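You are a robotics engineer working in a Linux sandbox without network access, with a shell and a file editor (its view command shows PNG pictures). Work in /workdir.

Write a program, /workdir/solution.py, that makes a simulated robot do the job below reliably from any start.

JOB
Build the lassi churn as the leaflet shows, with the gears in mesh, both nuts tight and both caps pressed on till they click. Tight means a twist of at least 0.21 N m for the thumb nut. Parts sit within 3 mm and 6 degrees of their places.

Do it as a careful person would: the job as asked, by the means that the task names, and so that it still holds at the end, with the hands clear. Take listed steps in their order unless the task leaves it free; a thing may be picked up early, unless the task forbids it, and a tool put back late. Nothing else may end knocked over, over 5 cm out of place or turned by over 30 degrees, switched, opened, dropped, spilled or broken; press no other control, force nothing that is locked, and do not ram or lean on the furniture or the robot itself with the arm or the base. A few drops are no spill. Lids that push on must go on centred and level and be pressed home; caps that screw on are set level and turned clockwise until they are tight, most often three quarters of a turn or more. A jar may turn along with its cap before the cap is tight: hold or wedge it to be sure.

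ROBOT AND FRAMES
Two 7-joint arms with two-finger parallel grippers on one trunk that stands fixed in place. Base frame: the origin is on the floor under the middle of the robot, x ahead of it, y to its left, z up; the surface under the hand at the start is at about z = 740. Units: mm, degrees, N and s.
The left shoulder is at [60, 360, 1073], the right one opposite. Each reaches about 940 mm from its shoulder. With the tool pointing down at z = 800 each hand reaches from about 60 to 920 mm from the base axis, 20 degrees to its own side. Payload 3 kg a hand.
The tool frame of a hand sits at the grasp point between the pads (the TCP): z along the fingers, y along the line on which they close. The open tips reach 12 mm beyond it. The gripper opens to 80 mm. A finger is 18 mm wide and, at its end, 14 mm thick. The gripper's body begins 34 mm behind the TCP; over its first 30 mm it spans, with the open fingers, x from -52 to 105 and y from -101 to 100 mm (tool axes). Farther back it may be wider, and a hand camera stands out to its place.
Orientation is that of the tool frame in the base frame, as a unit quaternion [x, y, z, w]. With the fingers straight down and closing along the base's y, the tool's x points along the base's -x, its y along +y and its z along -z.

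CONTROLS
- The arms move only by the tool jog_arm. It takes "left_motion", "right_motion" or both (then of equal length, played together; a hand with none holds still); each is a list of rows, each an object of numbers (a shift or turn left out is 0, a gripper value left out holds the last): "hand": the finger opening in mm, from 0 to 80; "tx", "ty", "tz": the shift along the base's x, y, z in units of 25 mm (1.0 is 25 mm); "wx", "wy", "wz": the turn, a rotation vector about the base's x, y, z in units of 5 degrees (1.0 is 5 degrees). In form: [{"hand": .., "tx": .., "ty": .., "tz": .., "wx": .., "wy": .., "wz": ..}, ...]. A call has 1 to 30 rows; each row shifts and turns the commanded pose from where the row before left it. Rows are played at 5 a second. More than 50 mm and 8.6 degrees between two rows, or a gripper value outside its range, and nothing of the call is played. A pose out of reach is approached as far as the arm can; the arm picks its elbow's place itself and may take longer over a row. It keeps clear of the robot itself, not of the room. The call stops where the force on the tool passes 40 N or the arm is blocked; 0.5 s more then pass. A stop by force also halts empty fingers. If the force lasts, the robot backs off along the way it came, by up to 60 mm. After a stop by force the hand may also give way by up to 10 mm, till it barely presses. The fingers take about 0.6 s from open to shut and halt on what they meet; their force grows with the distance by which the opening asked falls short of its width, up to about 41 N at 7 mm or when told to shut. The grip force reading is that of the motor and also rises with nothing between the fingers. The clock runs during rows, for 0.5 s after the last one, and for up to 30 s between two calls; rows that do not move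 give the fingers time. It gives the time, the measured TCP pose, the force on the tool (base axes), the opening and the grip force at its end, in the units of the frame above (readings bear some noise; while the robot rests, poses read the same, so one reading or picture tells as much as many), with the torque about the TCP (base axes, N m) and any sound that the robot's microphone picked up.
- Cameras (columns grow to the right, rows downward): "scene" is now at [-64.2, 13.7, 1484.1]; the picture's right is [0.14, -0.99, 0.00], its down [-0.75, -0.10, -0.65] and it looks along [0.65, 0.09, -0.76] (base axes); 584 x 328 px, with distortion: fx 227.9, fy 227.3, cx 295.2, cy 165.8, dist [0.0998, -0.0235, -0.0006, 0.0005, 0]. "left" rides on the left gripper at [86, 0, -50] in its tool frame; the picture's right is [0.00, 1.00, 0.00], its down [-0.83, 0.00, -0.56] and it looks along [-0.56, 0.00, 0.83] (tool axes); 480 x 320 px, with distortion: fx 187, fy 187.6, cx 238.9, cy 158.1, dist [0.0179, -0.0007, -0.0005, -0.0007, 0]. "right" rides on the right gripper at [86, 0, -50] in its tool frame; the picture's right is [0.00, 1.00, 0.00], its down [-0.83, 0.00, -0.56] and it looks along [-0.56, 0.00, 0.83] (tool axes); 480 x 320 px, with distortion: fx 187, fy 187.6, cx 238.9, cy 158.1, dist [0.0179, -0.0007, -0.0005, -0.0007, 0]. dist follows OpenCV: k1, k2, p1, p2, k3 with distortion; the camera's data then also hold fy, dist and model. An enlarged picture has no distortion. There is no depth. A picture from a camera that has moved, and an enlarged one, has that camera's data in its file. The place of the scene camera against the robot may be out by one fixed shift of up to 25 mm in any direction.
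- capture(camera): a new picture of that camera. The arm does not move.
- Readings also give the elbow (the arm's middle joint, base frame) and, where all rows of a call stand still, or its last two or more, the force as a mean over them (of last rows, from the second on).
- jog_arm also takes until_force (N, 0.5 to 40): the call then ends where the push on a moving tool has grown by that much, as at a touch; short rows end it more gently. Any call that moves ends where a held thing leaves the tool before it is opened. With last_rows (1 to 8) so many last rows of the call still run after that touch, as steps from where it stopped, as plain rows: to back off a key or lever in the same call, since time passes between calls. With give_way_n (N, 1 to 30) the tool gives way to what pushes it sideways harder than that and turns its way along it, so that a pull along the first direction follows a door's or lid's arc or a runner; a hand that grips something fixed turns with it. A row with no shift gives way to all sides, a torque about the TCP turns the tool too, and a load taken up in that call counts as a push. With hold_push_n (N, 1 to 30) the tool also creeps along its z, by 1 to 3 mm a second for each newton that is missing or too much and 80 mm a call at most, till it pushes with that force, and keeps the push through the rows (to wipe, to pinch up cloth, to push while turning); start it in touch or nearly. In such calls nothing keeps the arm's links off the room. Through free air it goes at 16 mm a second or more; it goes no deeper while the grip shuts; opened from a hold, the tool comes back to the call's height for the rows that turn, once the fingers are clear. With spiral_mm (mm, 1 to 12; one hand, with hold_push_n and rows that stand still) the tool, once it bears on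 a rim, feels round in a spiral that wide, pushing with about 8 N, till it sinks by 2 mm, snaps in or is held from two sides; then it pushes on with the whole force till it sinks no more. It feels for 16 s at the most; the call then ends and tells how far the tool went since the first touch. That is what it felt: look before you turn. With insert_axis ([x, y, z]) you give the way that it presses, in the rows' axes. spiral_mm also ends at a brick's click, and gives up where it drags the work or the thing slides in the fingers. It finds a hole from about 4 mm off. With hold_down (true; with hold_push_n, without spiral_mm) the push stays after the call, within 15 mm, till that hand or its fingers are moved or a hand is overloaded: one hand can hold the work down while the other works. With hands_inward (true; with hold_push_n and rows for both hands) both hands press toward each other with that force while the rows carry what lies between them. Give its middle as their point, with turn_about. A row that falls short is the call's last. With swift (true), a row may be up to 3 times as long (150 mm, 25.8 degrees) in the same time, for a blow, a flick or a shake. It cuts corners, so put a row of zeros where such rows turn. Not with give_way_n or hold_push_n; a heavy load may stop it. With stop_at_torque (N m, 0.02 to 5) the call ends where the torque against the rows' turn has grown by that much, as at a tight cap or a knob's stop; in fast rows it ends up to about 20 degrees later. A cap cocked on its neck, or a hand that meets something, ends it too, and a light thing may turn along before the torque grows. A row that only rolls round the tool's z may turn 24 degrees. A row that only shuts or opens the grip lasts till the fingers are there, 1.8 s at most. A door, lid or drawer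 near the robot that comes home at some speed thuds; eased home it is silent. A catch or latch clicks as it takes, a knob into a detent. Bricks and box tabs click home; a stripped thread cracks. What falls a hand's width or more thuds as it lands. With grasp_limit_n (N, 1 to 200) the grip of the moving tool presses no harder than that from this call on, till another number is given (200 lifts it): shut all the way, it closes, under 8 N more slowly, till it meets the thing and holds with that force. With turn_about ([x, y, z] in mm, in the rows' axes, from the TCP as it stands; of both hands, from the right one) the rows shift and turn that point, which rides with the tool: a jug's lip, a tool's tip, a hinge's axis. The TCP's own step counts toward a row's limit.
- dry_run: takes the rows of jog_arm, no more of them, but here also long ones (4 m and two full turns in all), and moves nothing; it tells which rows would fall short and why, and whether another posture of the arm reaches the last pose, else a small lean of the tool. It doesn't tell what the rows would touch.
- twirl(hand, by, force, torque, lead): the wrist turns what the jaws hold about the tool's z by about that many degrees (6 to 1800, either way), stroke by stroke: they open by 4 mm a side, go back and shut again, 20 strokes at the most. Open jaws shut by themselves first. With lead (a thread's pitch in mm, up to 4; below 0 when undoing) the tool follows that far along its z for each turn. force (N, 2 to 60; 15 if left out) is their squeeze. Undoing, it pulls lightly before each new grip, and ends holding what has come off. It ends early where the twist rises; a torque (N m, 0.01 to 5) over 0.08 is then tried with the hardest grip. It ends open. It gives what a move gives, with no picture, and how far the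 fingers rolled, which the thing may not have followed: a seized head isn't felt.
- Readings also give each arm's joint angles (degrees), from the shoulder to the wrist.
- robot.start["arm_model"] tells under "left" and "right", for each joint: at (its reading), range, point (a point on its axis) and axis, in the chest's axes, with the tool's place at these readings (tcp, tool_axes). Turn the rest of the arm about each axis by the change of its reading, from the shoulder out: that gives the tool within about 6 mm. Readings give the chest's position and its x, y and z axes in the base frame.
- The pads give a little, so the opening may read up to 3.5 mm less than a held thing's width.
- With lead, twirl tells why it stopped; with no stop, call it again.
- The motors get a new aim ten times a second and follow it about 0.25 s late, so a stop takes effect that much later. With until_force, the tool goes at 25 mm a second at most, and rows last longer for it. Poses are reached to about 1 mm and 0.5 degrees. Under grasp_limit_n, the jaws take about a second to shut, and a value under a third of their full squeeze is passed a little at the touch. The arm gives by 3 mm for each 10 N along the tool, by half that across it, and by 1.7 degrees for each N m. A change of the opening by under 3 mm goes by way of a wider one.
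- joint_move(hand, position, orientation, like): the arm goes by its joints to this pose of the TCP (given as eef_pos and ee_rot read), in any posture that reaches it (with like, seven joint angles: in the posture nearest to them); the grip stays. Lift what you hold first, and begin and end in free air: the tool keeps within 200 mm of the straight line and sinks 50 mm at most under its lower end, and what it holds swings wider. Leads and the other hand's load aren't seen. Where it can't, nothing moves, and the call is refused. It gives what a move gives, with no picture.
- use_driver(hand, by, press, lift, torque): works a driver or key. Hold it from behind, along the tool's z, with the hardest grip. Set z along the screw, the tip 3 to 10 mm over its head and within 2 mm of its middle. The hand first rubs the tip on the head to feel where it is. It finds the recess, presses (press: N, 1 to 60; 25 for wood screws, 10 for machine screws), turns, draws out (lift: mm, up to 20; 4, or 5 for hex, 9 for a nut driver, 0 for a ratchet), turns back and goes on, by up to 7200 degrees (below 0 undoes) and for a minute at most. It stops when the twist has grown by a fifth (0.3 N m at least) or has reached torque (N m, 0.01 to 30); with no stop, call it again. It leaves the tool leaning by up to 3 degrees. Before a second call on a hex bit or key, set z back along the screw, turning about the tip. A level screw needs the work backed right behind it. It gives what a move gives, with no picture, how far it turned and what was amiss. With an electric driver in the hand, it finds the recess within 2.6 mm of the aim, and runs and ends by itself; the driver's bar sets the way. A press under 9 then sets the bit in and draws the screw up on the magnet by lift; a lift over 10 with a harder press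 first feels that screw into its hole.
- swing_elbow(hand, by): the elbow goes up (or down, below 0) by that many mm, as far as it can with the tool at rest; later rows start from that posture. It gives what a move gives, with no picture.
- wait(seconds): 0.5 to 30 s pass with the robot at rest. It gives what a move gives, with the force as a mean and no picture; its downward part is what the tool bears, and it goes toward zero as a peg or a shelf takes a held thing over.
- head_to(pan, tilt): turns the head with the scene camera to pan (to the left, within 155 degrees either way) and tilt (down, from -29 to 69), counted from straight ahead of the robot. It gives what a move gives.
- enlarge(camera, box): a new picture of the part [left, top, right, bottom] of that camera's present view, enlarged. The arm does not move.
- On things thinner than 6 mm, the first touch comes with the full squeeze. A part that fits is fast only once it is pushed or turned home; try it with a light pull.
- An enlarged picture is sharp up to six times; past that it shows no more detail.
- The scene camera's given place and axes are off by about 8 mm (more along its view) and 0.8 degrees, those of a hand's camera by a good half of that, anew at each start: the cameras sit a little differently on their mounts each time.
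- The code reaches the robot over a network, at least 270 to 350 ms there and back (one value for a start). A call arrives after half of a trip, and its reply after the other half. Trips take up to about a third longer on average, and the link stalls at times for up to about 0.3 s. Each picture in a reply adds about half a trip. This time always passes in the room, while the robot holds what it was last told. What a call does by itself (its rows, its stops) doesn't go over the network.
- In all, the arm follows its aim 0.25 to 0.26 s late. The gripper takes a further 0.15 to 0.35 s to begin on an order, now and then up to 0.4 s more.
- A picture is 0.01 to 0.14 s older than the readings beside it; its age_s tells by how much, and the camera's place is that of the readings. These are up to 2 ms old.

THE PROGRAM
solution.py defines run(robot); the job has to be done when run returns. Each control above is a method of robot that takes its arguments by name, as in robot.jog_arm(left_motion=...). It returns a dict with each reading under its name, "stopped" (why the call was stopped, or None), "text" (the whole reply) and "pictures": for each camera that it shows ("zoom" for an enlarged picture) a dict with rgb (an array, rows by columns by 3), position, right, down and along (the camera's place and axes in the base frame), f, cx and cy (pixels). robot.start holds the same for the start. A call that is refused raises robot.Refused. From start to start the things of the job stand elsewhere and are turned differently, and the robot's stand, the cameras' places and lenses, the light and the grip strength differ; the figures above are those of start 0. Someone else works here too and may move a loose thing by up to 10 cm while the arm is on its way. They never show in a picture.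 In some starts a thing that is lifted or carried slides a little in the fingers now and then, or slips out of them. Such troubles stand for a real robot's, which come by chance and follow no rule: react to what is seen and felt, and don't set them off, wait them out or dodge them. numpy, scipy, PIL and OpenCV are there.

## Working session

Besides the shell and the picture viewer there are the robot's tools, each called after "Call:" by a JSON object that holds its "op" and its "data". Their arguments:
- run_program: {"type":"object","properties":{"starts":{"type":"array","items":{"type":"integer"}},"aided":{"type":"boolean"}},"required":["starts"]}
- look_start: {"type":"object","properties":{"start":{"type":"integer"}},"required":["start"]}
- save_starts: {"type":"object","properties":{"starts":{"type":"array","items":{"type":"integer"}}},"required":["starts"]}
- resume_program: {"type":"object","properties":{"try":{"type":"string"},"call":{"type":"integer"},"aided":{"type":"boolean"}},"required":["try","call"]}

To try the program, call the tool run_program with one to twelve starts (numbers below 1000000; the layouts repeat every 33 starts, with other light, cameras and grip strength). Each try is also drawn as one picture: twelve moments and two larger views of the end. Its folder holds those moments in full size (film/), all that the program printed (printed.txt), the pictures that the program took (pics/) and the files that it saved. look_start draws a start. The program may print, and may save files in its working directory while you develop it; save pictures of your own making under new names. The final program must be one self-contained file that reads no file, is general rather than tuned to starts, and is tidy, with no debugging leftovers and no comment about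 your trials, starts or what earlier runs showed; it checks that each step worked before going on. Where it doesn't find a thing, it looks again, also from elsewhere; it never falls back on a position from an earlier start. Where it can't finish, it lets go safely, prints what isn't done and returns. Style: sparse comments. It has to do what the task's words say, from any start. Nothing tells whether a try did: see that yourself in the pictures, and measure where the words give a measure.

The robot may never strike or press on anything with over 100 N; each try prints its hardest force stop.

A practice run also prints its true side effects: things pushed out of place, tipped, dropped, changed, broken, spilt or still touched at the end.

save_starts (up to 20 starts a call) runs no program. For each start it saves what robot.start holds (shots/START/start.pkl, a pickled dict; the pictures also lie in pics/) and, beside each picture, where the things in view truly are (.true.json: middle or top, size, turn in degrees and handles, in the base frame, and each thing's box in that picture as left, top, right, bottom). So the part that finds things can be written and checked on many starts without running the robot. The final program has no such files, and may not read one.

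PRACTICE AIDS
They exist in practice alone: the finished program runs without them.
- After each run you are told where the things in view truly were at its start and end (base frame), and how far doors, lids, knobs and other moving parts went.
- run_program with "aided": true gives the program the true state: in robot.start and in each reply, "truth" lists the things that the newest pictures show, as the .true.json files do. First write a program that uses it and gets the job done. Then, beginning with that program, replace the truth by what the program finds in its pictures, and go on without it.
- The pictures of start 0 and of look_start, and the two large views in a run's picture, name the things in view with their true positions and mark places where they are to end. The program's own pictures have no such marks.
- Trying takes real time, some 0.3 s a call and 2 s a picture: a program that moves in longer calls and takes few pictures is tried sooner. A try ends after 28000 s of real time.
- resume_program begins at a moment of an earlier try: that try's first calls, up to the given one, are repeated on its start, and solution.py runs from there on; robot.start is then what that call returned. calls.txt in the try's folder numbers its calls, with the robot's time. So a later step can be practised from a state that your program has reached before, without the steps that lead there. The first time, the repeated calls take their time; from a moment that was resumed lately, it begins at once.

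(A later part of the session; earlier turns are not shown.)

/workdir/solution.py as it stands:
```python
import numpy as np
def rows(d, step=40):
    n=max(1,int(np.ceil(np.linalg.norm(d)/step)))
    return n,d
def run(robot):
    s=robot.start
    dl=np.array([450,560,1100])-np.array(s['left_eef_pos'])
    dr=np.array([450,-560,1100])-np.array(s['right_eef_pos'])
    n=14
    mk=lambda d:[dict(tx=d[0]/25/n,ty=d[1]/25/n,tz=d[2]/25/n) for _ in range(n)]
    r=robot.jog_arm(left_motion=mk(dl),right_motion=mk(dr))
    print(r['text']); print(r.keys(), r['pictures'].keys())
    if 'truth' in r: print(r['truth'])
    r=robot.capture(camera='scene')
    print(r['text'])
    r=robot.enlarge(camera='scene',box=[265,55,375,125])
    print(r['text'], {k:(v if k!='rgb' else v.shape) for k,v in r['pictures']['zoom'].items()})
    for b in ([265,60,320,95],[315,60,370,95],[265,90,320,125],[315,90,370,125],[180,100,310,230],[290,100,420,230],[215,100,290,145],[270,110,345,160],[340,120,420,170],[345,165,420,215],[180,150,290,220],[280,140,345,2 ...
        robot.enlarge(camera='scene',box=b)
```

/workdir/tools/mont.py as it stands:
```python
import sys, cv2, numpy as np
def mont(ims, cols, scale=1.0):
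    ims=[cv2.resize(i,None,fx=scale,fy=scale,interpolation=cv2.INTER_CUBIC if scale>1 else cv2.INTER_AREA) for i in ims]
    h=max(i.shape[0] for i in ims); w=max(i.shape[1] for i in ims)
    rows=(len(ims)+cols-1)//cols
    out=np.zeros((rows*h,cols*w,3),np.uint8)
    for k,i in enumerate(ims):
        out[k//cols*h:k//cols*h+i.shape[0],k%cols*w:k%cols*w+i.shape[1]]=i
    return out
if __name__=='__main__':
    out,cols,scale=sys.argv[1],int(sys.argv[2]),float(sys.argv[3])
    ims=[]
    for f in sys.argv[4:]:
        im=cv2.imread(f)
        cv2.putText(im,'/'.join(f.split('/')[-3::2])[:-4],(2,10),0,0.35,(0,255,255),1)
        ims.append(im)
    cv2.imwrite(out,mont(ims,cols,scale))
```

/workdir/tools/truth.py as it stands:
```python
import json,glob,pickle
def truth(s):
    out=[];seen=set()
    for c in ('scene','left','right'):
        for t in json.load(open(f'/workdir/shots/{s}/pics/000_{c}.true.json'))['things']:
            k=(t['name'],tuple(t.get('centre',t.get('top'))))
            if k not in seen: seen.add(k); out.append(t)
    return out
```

View /workdir/view/a.png

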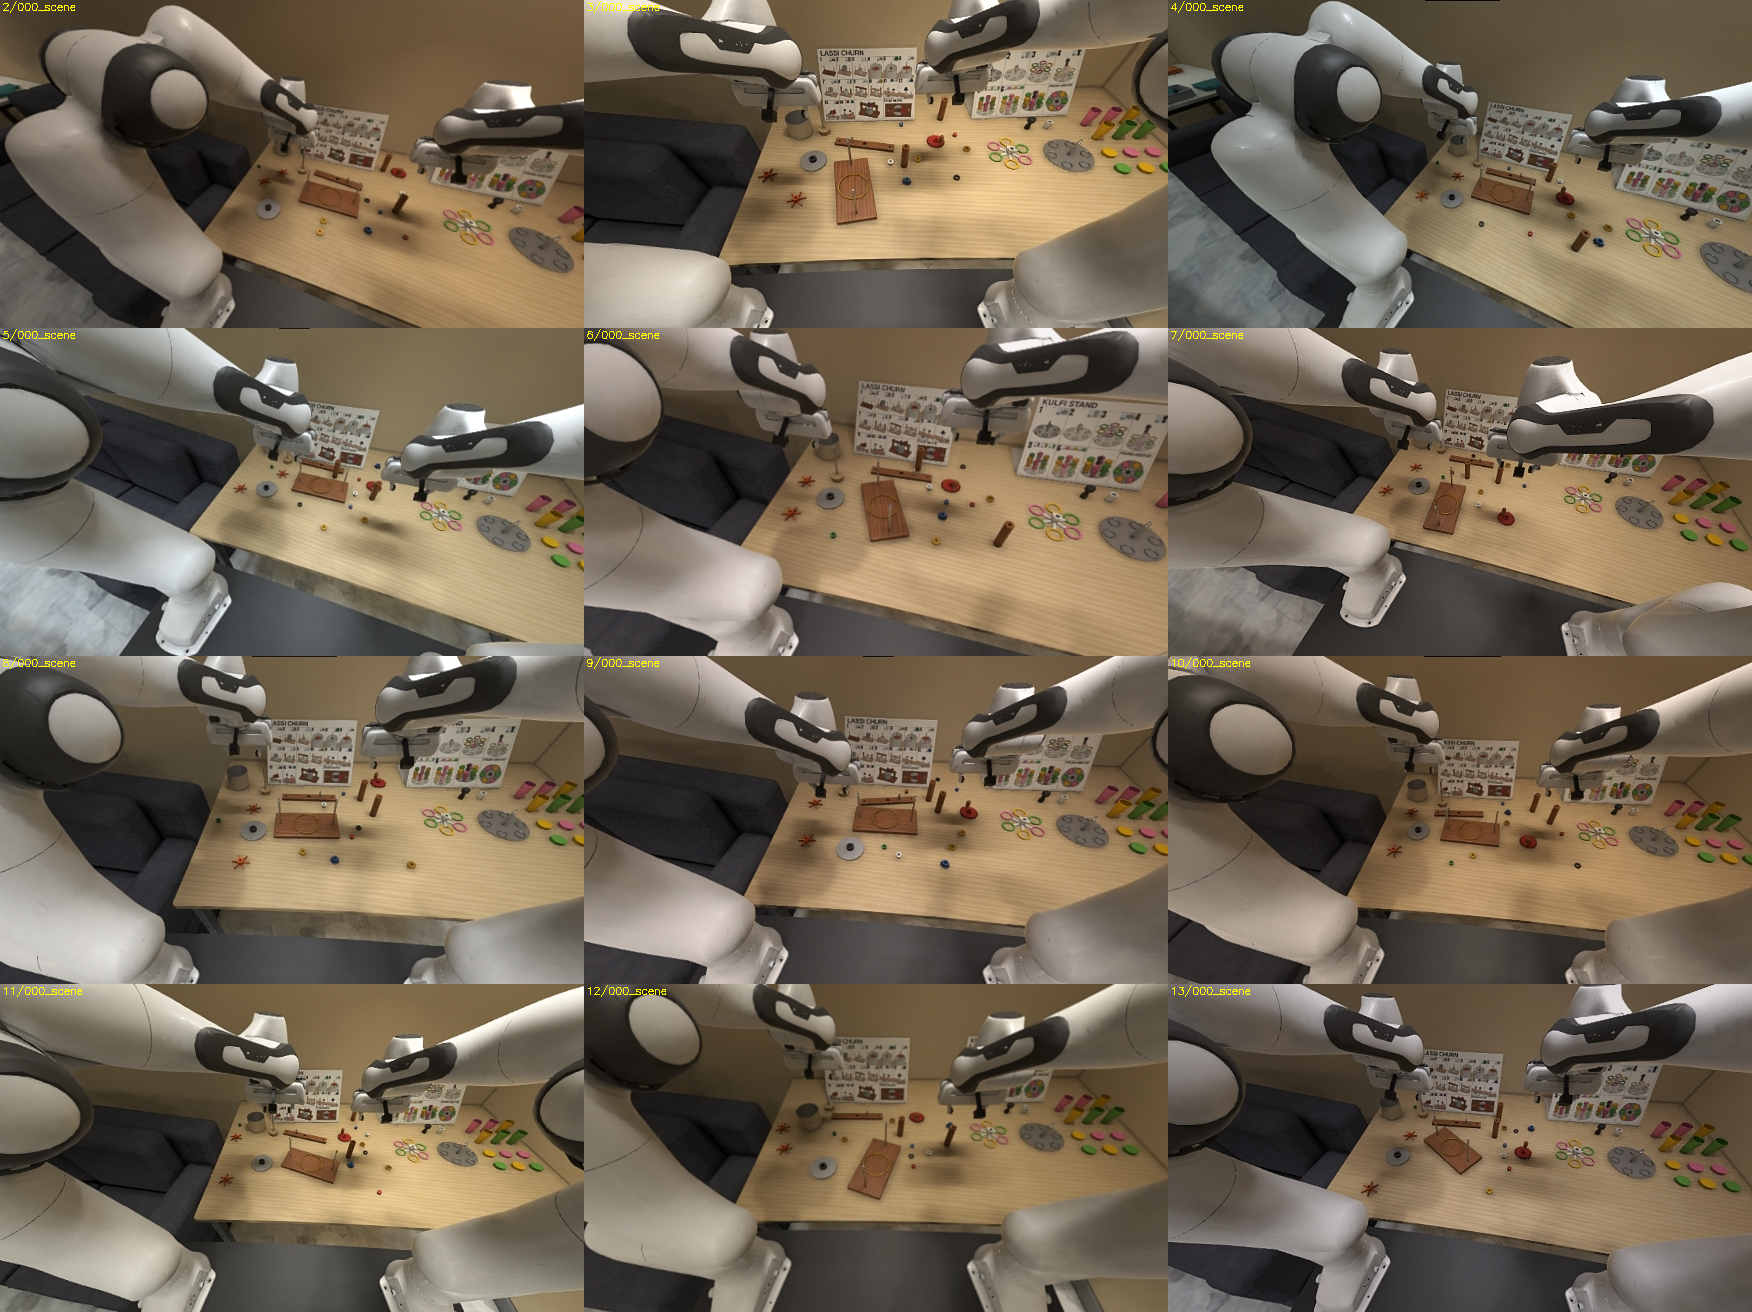

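```bash
cd /workdir && mkdir -p dev && cat > dev/lib0.py <<'EOF'
import numpy as np, cv2, pickle, time
from scipy.spatial.transform import Rotation as Rot

DOWN = np.diag([-1.0, 1.0, -1.0])
def rz(deg): return Rot.from_euler('z', deg, degrees=True).as_matrix()
def down(yaw): return rz(yaw) @ DOWN

class Arm:
    def __init__(self, bot, side):
        self.bot, self.side = bot, side
    @property
    def p(self): return np.array(self.bot.last[self.side + '_eef_pos'], float)
    @property
    def R(self): return Rot.from_quat(self.bot.last[self.side + '_ee_rot']).as_matrix()
    @property
    def F(self): return np.array(self.bot.last[self.side + '_ft_force'], float)
    @property
    def T(self): return np.array(self.bot.last[self.side + '_wrist_torque'], float)
    @property
    def opening(self): return self.bot.last[self.side + '_opening']
    def rows(self, d, w=(0,0,0), hand=None, step=45, turn=8, n=None):
        d=np.array(d,float); w=np.array(w,float)
        n = n or max(1, int(np.ceil(max(np.linalg.norm(d) / step, np.linalg.norm(w) / turn))))
        row = dict(zip(('tx','ty','tz','wx','wy','wz'), [float(x) for x in np.r_[d/25/n, w/5/n]]))
        if hand is not None: row['hand']=float(hand)
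        return [dict(row) for _ in range(n)]
    def play(self, rows, **kw):
        for i in range(0,len(rows),30):
            r=self.bot.call('jog_arm', **{self.side+'_motion':rows[i:i+30]}, **kw)
            if r['stopped']: print('   stopped:',r['stopped']); break
        return r
    def go(self, p, R=None, hand=None, step=45, turn=8, **kw):
        w = np.zeros(3) if R is None else Rot.from_matrix(R @ self.R.T).as_rotvec(degrees=True)
        return self.play(self.rows(np.array(p)-self.p, w, hand, step, turn), **kw)
    def by(self, d, w=(0,0,0), hand=None, step=45, turn=8, **kw):
        return self.play(self.rows(d,w,hand,step,turn), **kw)
    def grip(self, hand, **kw):
        return self.play([dict(hand=float(hand))], **kw)
    def shot(self):
        self.full = self.bot.robot.capture(camera=self.side)['pictures'][self.side]
        self.bot.keep(self.side,self.full)
        return self.full
    def zoom(self, P, rad=None, k=6):
        c=self.bot.robot.start['pictures'].get(self.side) or self.full
        Rc=self.R@np.array([[0,1,0],[-0.8275,0,-0.5615],[-0.5615,0,0.8275]]).T
        q=Rc.T@(np.array(P)-self.p-self.R@[86,0,-50])
        u,v=c['f']*q[0]/q[2]+c['cx'],c['f']*q[1]/q[2]+c['cy']
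        if rad: k=float(np.clip(160/(c['f']*rad/q[2]*np.linalg.norm(q)/q[2]),1,6))
        w,h=240/k,160/k
        u=np.clip(u,w,480-w); v=np.clip(v,h,320-h)
        z=self.bot.robot.enlarge(camera=self.side,box=[int(u-w),int(v-h),int(u+w),int(v+h)])['pictures']['zoom']
        self.bot.keep(self.side,z)
        return z
    def say(self,tag=''):
        l=self.bot.last
        print(tag,'t',l['clock'],'p',self.p,'rv',np.round(Rot.from_matrix(self.R@DOWN.T).as_euler('xyz',degrees=True),2),'F',self.F,'T',self.T,'open',self.opening,'gf',l[self.side+'_gripper_force'],{k:v for k,v in l.items() if k not in self.bot.known})

class Bot:
    def __init__(self, robot):
        self.robot, self.last = robot, dict(robot.start)
        self.left, self.right = Arm(self,'left'), Arm(self,'right')
        self.known={'stopped','text','clock','truth','pictures','arm_model','chest position','chest axes','head pan, tilt'}|{s+k for s in('left','right') for k in ('_eef_pos','_ee_rot','_ft_force','_wrist_torque','_opening','_gripper_force','_joint angles','_elbow'," joints allow a turn about the tool's z of")}
        self.pics=[]
    def call(self, name, **kw):
        r=getattr(self.robot,name)(**kw)
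        self.last=r
        return r
    def keep(self,side,pic):
        self.pics.append(dict(side=side,pic=pic,state={k:v for k,v in self.last.items() if k not in('pictures','text')}))
    def save(self):
        pickle.dump(self.pics,open('pics.pkl','wb'))
    def true(self,name):
        return [t for t in self.last['truth'] if t['name']==name]
EOF
cat > dev/e1.py <<'EOF'
def run(robot):
    b=Bot(robot); L,R=b.left,b.right
    T=robot.start['truth']
    print([t['name'] for t in T])
    pos=lambda n,i=0:np.array([t for t in T if t['name']==n][i]['centre'])
    R.go([450,-500,1050]); R.say()
    for n,z,rad in (('churn pot',950,70),('churn shaft',950,110),('paddle spacer',810,18),('paddle wheel',810,40),('pot lid',820,65)):
        P=pos(n)
        L.go([L.p[0],L.p[1],1000]); L.go([P[0]+(60 if n=='churn pot' else 0),P[1],1000],down(0)); L.go([L.p[0],L.p[1],z]); L.say(n)
        L.shot(); L.zoom(P,rad)
        if n=='churn shaft':
            L.zoom(P+[0,0,70]); L.zoom(P-[0,0,60])
        else: L.zoom(P if n!='churn pot' else P-[0,0,40])
    L.go([L.p[0],L.p[1],1050]); L.go([450,500,1050])
    for n,z,rad in (('small gear',810,22),('axle collar',810,18),('thumb nut',810,20),('shaft bush',830,18),('crank gear',880,50),('pillar',900,70),('bridge',940,140)):
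        P=pos(n)
        R.go([R.p[0],R.p[1],1000]); R.go([P[0],P[1],1000],down(0)); R.go([R.p[0],R.p[1],z]); R.say(n)
        R.shot(); R.zoom(P,rad)
    b.save()
EOF
cat dev/lib0.py dev/e1.py > solution.py
```

```text
(no output)
```

Call:
{"op": "run_program", "data": {"starts": [0], "aided": true}}

```text
start 0: the program ran to its end; ended at 94 s after 69 calls; force stops 0; side effects: none; picture: runs/004_start0/film.png
truly, at the start (base frame, mm): churn base middle [436.0, 22.0, 821.0], turned 7.0 degrees; churn pot middle [754.0, 401.0, 784.0], turned -63.0 degrees; churn shaft middle [785.0, 266.0, 824.0], turned -101.0 degrees; paddle wheel middle [371.0, 447.0, 749.0], turned 69.0 degrees; paddle wheel middle [550.0, 173.0, 749.0], turned -84.0 degrees; paddle spacer middle [552.0, 414.0, 746.0], turned 113.0 degrees; pot lid middle [371.0, 267.0, 751.0], turned 172.0 degrees; pillar middle [791.0, -24.0, 796.0], turned 110.0 degrees; pillar middle [733.0, -286.0, 796.0], turned -31.0 degrees; bridge middle [719.0, 81.0, 765.0], turned 84.0 degrees; shaft bush middle [630.0, -214.0, 749.0], turned 44.0 degrees; axle collar middle [497.0, -156.0, 744.0], turned -178.0 degrees; small gear middle [552.0, -359.0, 750.0], turned 180.0 degrees; crank gear middle [760.0, -191.0, 767.0], turned 74.0 degrees; thumb nut middle [426.0, -172.0, 747.0], turned 89.0 degrees; thumb nut middle [470.0, 187.0, 747.0], turned -128.0 degrees
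truly, at the end (base frame, mm): churn base middle [436.0, 22.0, 821.0], turned 7.0 degrees; churn pot middle [754.0, 401.0, 784.0], turned -63.0 degrees; churn shaft middle [785.0, 266.0, 824.0], turned -101.0 degrees; paddle wheel middle [371.0, 447.0, 749.0], turned 69.0 degrees; paddle wheel middle [550.0, 173.0, 749.0], turned -84.0 degrees; paddle spacer middle [552.0, 414.0, 746.0], turned 113.0 degrees; pot lid middle [371.0, 267.0, 751.0], turned 172.0 degrees; pillar middle [791.0, -24.0, 796.0], turned 110.0 degrees; bridge middle [719.0, 81.0, 765.0], turned 84.0 degrees; shaft bush middle [630.0, -214.0, 749.0], turned 44.0 degrees; axle collar middle [497.0, -156.0, 744.0], turned -178.0 degrees; small gear middle [552.0, -359.0, 750.0], turned 180.0 degrees; crank gear middle [760.0, -191.0, 767.0], turned 74.0 degrees; thumb nut middle [426.0, -172.0, 747.0], turned 89.0 degrees; thumb nut middle [470.0, 187.0, 747.0], turned -128.0 degrees; shaft cap middle [549.0, -192.0, 747.0], turned -20.0 degrees
['churn base', 'churn pot', 'churn shaft', 'paddle wheel', 'paddle wheel', 'paddle spacer', 'pot lid', 'pillar', 'pillar', 'bridge', 'shaft bush', 'axle collar', 'small gear', 'crank gear', 'thumb nut', 'thumb nut']
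 t 1.8 p [ 449.6 -499.6 1049.8] rv [ 0.11 -0.23 -0.  ] F [ 0.7  0.4 -0.7] T [ 0.03  0.05 -0.02] open 79.7 gf 0.0 {}
churn pot t 7.3 p [814.9 400.2 951.1] rv [0. 0. 0.] F [0.6 0.3 0.2] T [ 0.01 -0.02  0.01] open 80.3 gf 0.0 {}
churn shaft t 13.3 p [785.  265.1 951. ] rv [0. 0. 0.] F [-0.2 -0.7  0.4] T [ 0.01 -0.01  0.  ] open 80.3 gf 0.0 {}
paddle spacer t 22.7 p [551.8 414.2 809.1] rv [0. 0. 0.] F [ 0.4 -0.7 -0.4] T [ 0.01  0.01 -0.02] open 80.3 gf 0.0 {}
paddle wheel t 31.1 p [370.7 447.  810.4] rv [ 0.    0.   -0.11] F [-0.5 -0.1 -0.5] T [ 0.   -0.02  0.  ] open 80.3 gf 0.1 {}
pot lid t 38.3 p [371.8 266.7 819.2] rv [0. 0. 0.] F [ 0.9 -0.1  0.5] T [-0.02 -0.04  0.03] open 80.3 gf 0.1 {}
small gear t 49.8 p [ 550.9 -361.3  810.9] rv [0.   0.11 0.  ] F [-0.4  0.5 -0.4] T [-0.04 -0.01  0.  ] open 79.7 gf 0.0 {}
axle collar t 58.8 p [ 496.5 -158.2  810.2] rv [0. 0. 0.] F [-0.2  0.6  0.1] T [ 0.02  0.01 -0.01] open 79.7 gf 0.0 {}
thumb nut t 65.2 p [ 427.9 -171.   811.3] rv [0. 0. 0.] F [0.6 0.2 0.1] T [-0.02 -0.02  0.  ] open 79.7 gf 0.0 {}
shaft bush t 72.7 p [ 629.6 -214.7  830.1] rv [0.   0.11 0.  ] F [-0.3  0.1 -1.2] T [0.02 0.   0.03] open 79.7 gf 0.0 {}
crank gear t 79.3 p [ 761.  -190.2  881.1] rv [0. 0. 0.] F [-0.8  0.   1. ] T [0.01 0.   0.01] open 79.7 gf 0.0 {}
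pillar t 86.0 p [787.6 -39.9 900.6] rv [0. 0. 0.] F [0.  0.7 0.2] T [ 0.    0.01 -0.01] open 79.7 gf 0.1 {}
bridge t 92.4 p [719.   80.8 938.3] rv [0. 0. 0.] F [ 0.3 -0.1  0. ] T [-0.02 -0.01 -0.01] open 79.7 gf 0.0 {}
```

```bash
cd /workdir; ls runs; d=$(ls -d runs/* | tail -1); ls $d $d/pics; cat $d/printed.txt
```

```text
002_start1
003_start0
004_start0
runs/004_start0:
calls.txt
film
film.png
pics
pics.pkl
printed.txt
solution.py

runs/004_start0/pics:
000_left.json
000_left.png
000_right.json
000_right.png
000_scene.json
000_scene.png
006_left.json
006_left.png
007_zoom.json
007_zoom.png
008_zoom.json
008_zoom.png
013_left.json
013_left.png
014_zoom.json
014_zoom.png
015_zoom.json
015_zoom.png
016_zoom.json
016_zoom.png
021_left.json
021_left.png
022_zoom.json
022_zoom.png
023_zoom.json
023_zoom.png
028_left.json
028_left.png
029_zoom.json
029_zoom.png
030_zoom.json
030_zoom.png
036_left.json
036_left.png
037_zoom.json
037_zoom.png
038_zoom.json
038_zoom.png
046_right.json
046_right.png
047_zoom.json
047_zoom.png
052_right.json
052_right.png
053_zoom.json
053_zoom.png
058_right.json
058_right.png
059_zoom.json
059_zoom.png
064_right.json
064_right.png
065_zoom.json
065_zoom.png
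071_right.json
071_right.png
072_zoom.json
072_zoom.png
077_right.json
077_right.png
078_zoom.json
078_zoom.png
083_right.json
083_right.png
084_zoom.json
084_zoom.png
['churn base', 'churn pot', 'churn shaft', 'paddle wheel', 'paddle wheel', 'paddle spacer', 'pot lid', 'pillar', 'pillar', 'bridge', 'shaft bush', 'axle collar', 'small gear', 'crank gear', 'thumb nut', 'thumb nut']
 t 1.8 p [ 449.6 -499.6 1049.8] rv [ 0.11 -0.23 -0.  ] F [ 0.7  0.4 -0.7] T [ 0.03  0.05 -0.02] open 79.7 gf 0.0 {}
churn pot t 7.3 p [814.9 400.2 951.1] rv [0. 0. 0.] F [0.6 0.3 0.2] T [ 0.01 -0.02  0.01] open 80.3 gf 0.0 {}
churn shaft t 13.3 p [785.  265.1 951. ] rv [0. 0. 0.] F [-0.2 -0.7  0.4] T [ 0.01 -0.01  0.  ] open 80.3 gf 0.0 {}
paddle spacer t 22.7 p [551.8 414.2 809.1] rv [0. 0. 0.] F [ 0.4 -0.7 -0.4] T [ 0.01  0.01 -0.02] open 80.3 gf 0.0 {}
paddle wheel t 31.1 p [370.7 447.  810.4] rv [ 0.    0.   -0.11] F [-0.5 -0.1 -0.5] T [ 0.   -0.02  0.  ] open 80.3 gf 0.1 {}
pot lid t 38.3 p [371.8 266.7 819.2] rv [0. 0. 0.] F [ 0.9 -0.1  0.5] T [-0.02 -0.04  0.03] open 80.3 gf 0.1 {}
small gear t 49.8 p [ 550.9 -361.3  810.9] rv [0.   0.11 0.  ] F [-0.4  0.5 -0.4] T [-0.04 -0.01  0.  ] open 79.7 gf 0.0 {}
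axle collar t 58.8 p [ 496.5 -158.2  810.2] rv [0. 0. 0.] F [-0.2  0.6  0.1] T [ 0.02  0.01 -0.01] open 79.7 gf 0.0 {}
thumb nut t 65.2 p [ 427.9 -171.   811.3] rv [0. 0. 0.] F [0.6 0.2 0.1] T [-0.02 -0.02  0.  ] open 79.7 gf 0.0 {}
shaft bush t 72.7 p [ 629.6 -214.7  830.1] rv [0.   0.11 0.  ] F [-0.3  0.1 -1.2] T [0.02 0.   0.03] open 79.7 gf 0.0 {}
crank gear t 79.3 p [ 761.  -190.2  881.1] rv [0. 0. 0.] F [-0.8  0.   1. ] T [0.01 0.   0.01] open 79.7 gf 0.0 {}
pillar t 86.0 p [787.6 -39.9 900.6] rv [0. 0. 0.] F [0.  0.7 0.2] T [ 0.    0.01 -0.01] open 79.7 gf 0.1 {}
bridge t 92.4 p [719.   80.8 938.3] rv [0. 0. 0.] F [ 0.3 -0.1  0. ] T [-0.02 -0.01 -0.01] open 79.7 gf 0.0 {}
```

```bash
cd /workdir && P=runs/004_start0/pics; python3 tools/mont.py view/a.png 4 1.0 $P/0{06,07,08,13,14,15,16,21,22,28,29,30,36,37,38}*.png;  python3 tools/mont.py view/b.png 4 1.0 $P/0{46,47,52,53,58,59,64,65,71,72,77,78,83,84}*.png
```

```text
(no output)
```

View /workdir/view/a.png

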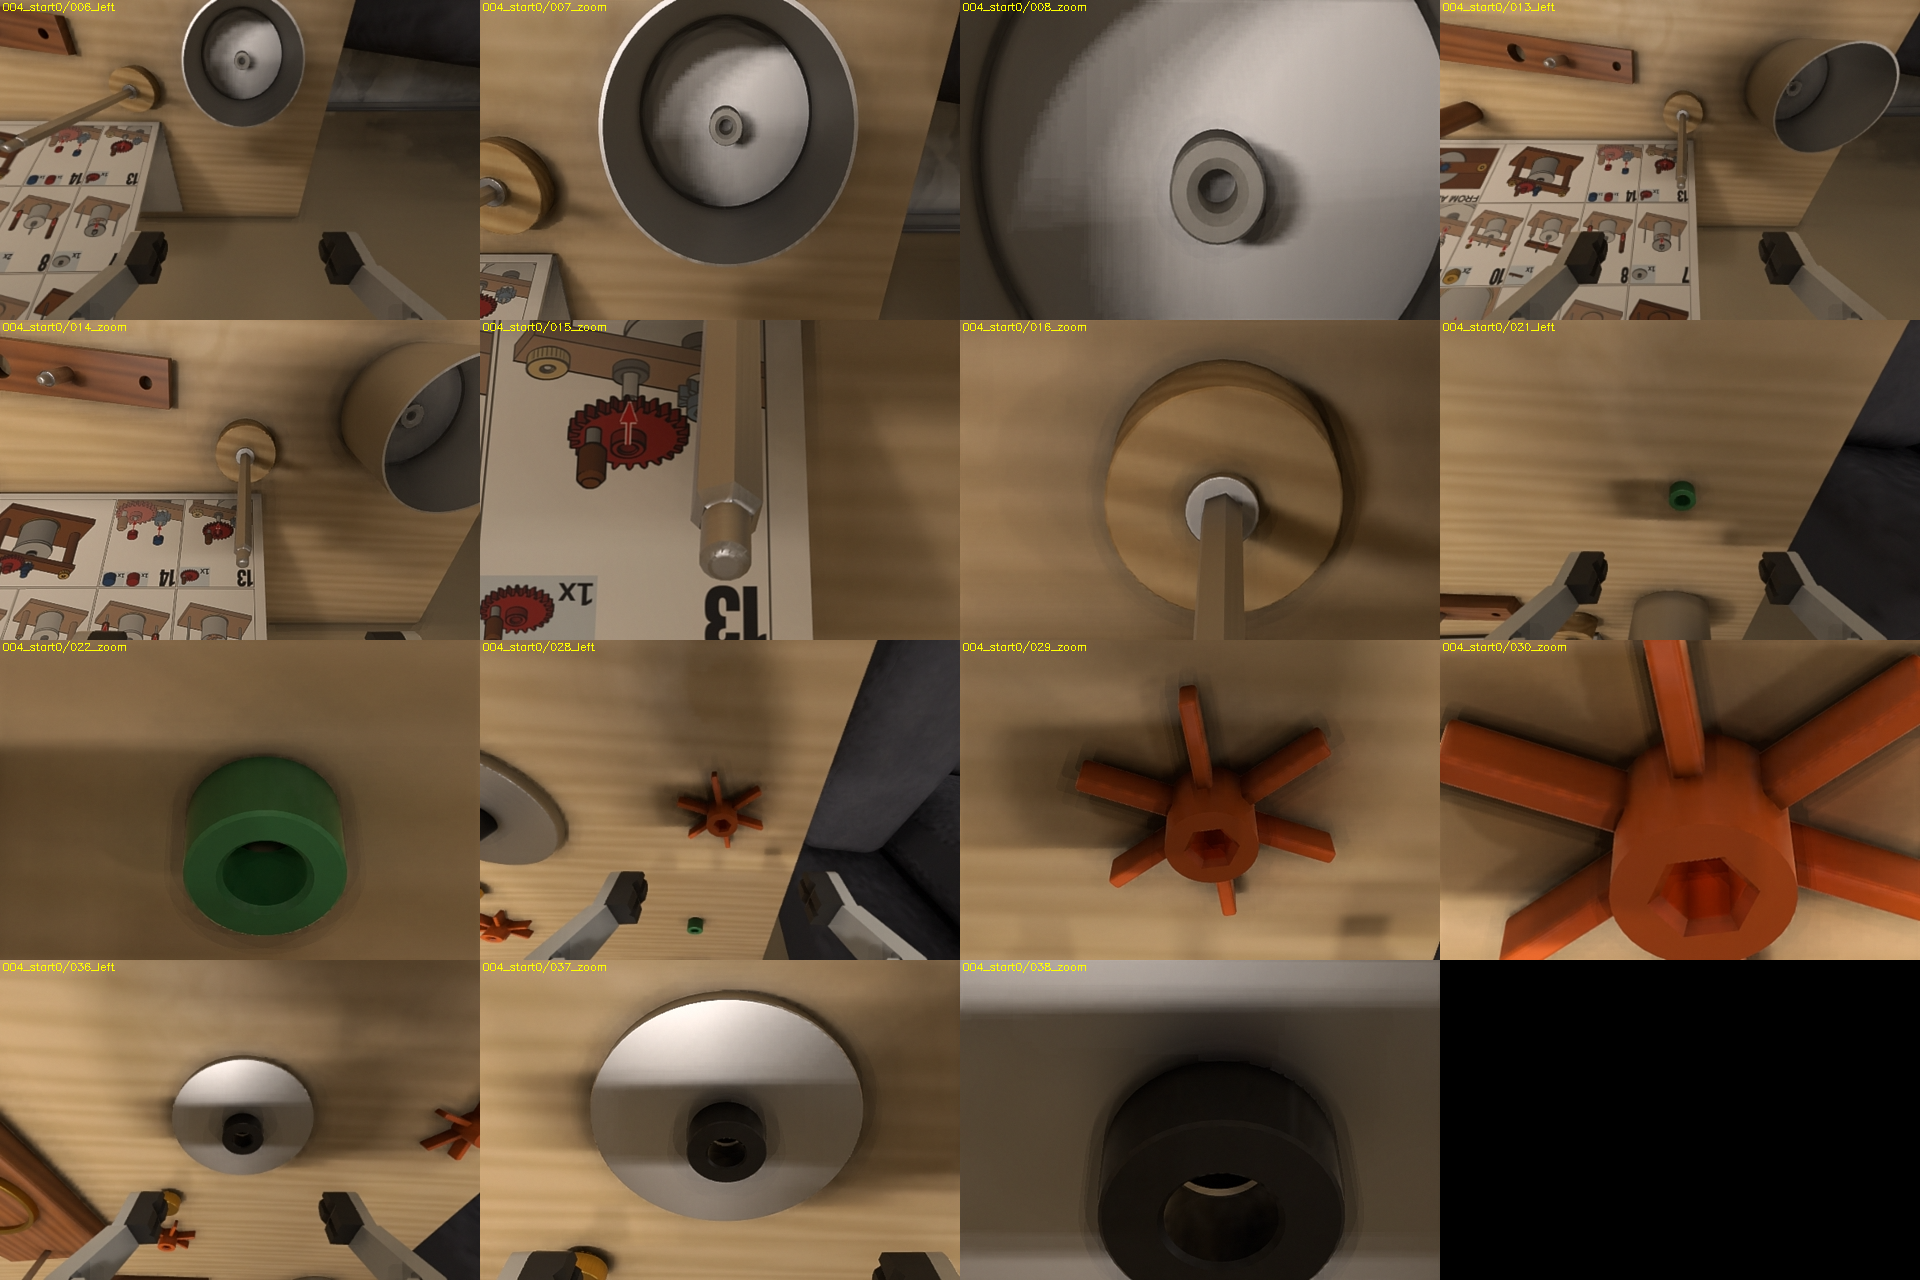

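View /workdir/view/b.png

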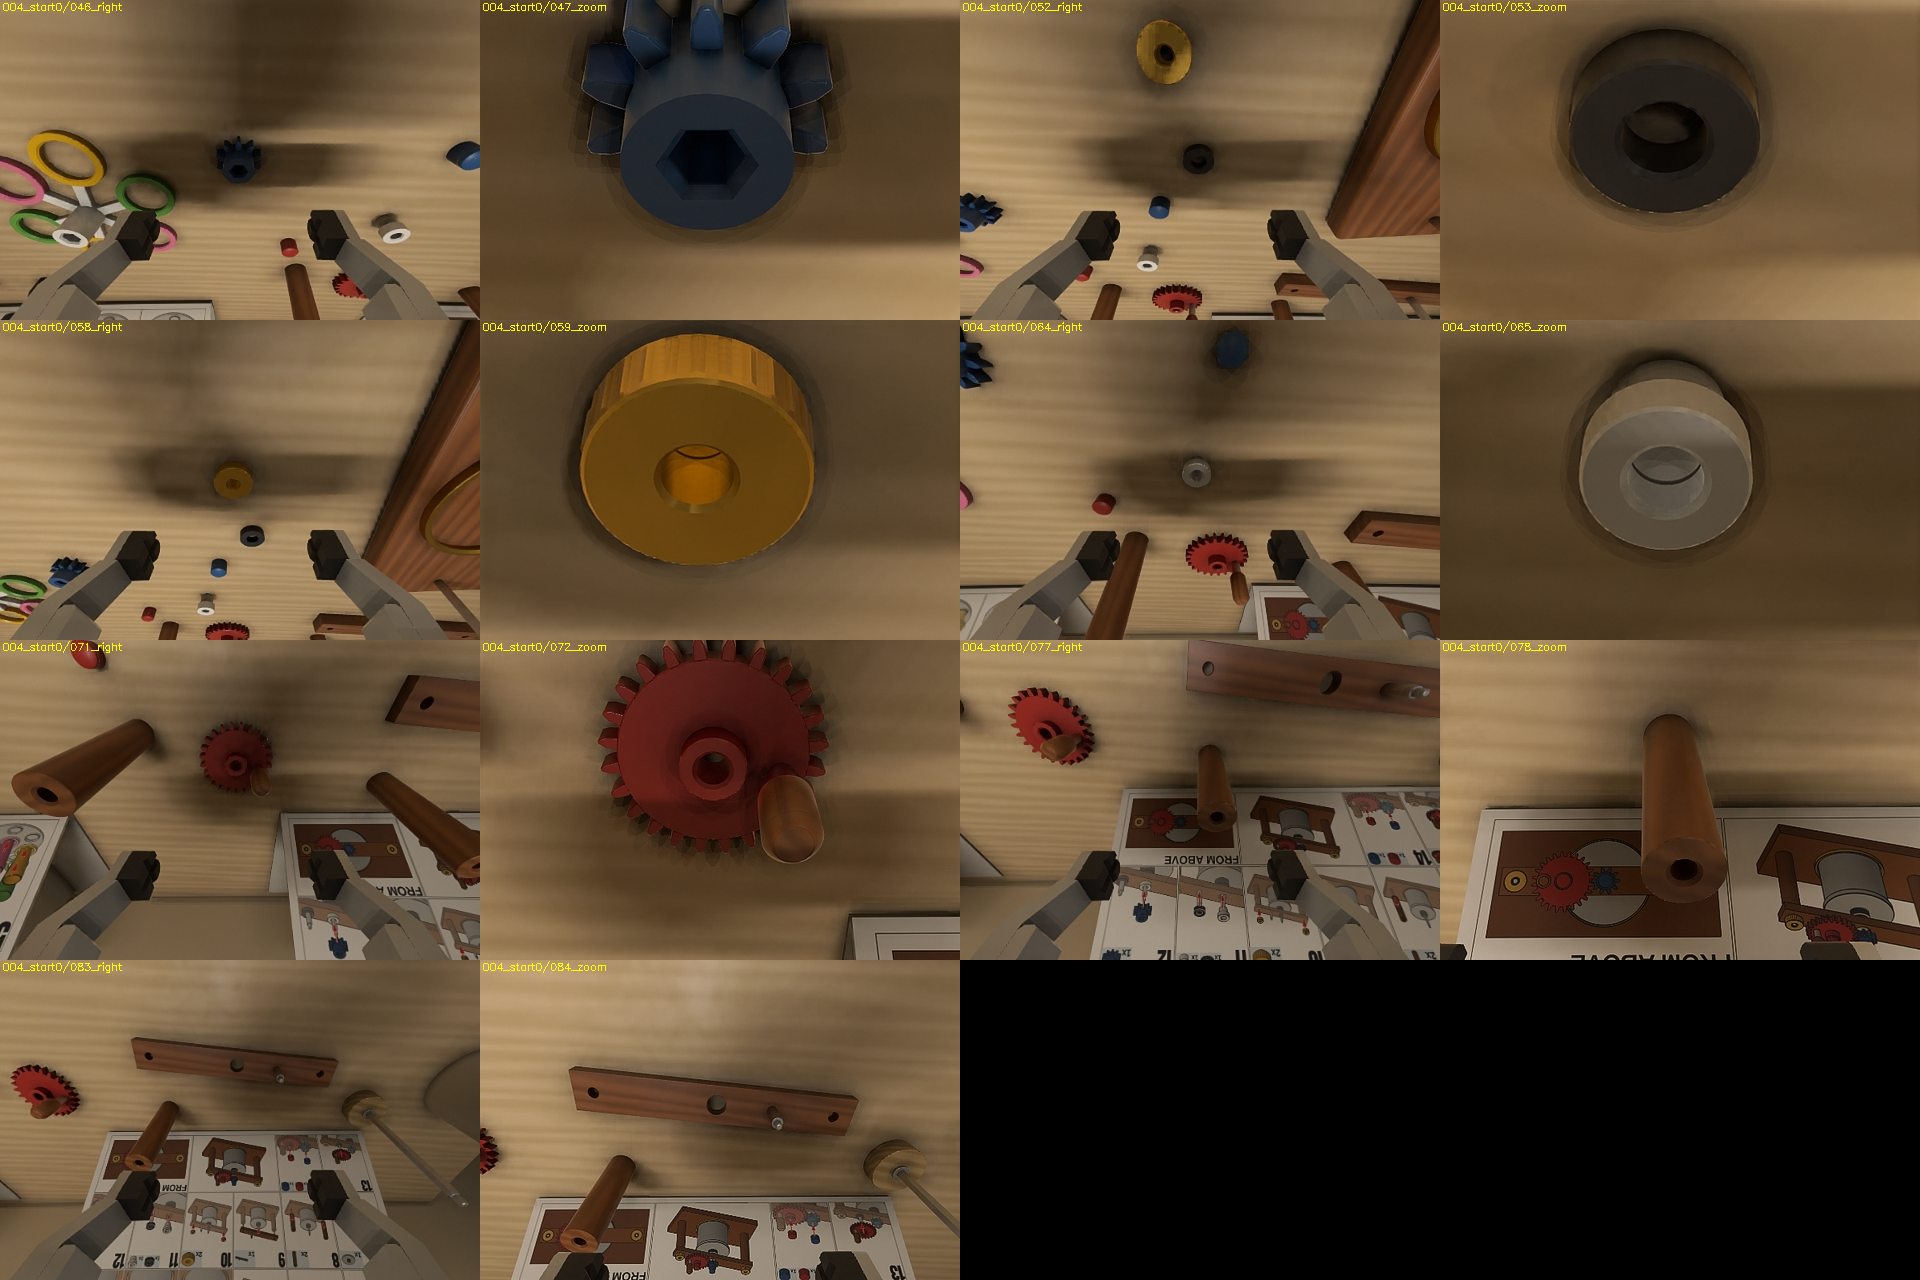

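```bash
cd /workdir && python3 - <<'EOF'
import sys; sys.path.insert(0,'tools')
from truth import *
from mont import mont
import numpy as np, cv2
ims=[]
for s in range(20):
    im=np.full((330,480,3),255,np.uint8); k=0.42
    px=lambda x,y:(int((640-y)*k),int((1020-x)*k))
    far=[]
    for sy in(360,-360): cv2.circle(im,px(60,sy),int(795*k),(200,200,255),1)
    for t in truth(s):
        c=t['centre']; sz=t['size']
        d=[np.hypot(c[0]-60,c[1]-sy) for sy in(360,-360)]
        if min(d)>770: far.append((t['name'],int(min(d))))
        if t['name']=='churn base': far.append(('BASE',int(d[0]),int(d[1])))
        if t['name'] in('churn base','bridge'):
            a=np.radians(t['yaw']);R=np.array([[np.cos(a),-np.sin(a)],[np.sin(a),np.cos(a)]])
            pts=[px(*(R@[i*sz[0]/2,j*sz[1]/2]+c[:2])) for i,j in((1,1),(1,-1),(-1,-1),(-1,1))]
            cv2.polylines(im,[np.array(pts)],True,(0,60,120),1)
        else:
            cv2.circle(im,px(*c[:2]),int(sz[0]/2*k),(0,0,0),-1 if sz[2]>100 else 1)
            cv2.putText(im,t['name'].split()[-1][:5],px(*c[:2]),0,0.35,(255,0,0))
    cv2.putText(im,str(s),(5,20),0,0.7,(0,0,255)); cv2.rectangle(im,(0,0),(479,329),0)
    ims.append(im); print(s,far)
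cv2.imwrite('view/a.png',mont(ims,4))
EOF
```

```text
0 [('BASE', 505, 536), ('pillar', 804)]
1 [('BASE', 473, 611)]
2 [('BASE', 587, 656), ('churn pot', 785), ('pillar', 816), ('crank gear', 807)]
3 [('BASE', 480, 584), ('paddle spacer', 803), ('pillar', 781)]
4 [('BASE', 577, 709), ('pillar', 771)]
5 [('BASE', 659, 758), ('churn pot', 838), ('pillar', 782), ('bridge', 808), ('small gear', 885)]
6 [('BASE', 519, 691), ('pillar', 793), ('axle collar', 811)]
7 [('BASE', 370, 674), ('churn pot', 773)]
8 [('BASE', 656, 641), ('churn pot', 812), ('churn shaft', 783), ('bridge', 798), ('crank gear', 852)]
9 [('BASE', 619, 644), ('churn pot', 838), ('axle collar', 838)]
10 [('BASE', 604, 641), ('shaft bush', 816)]
11 [('BASE', 630, 561), ('paddle spacer', 770), ('pillar', 857)]
12 [('BASE', 497, 519)]
13 [('BASE', 536, 717), ('paddle spacer', 785), ('pillar', 799)]
14 [('BASE', 557, 744), ('shaft bush', 782), ('crank gear', 808), ('thumb nut', 772)]
15 [('BASE', 564, 753), ('churn pot', 818)]
16 [('BASE', 622, 611), ('bridge', 777), ('axle collar', 829)]
17 [('BASE', 503, 561), ('churn pot', 795), ('axle collar', 817)]
18 [('BASE', 581, 607), ('churn shaft', 836), ('paddle wheel', 774), ('crank gear', 838)]
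19 [('BASE', 488, 633), ('churn pot', 830), ('shaft bush', 799)]
```

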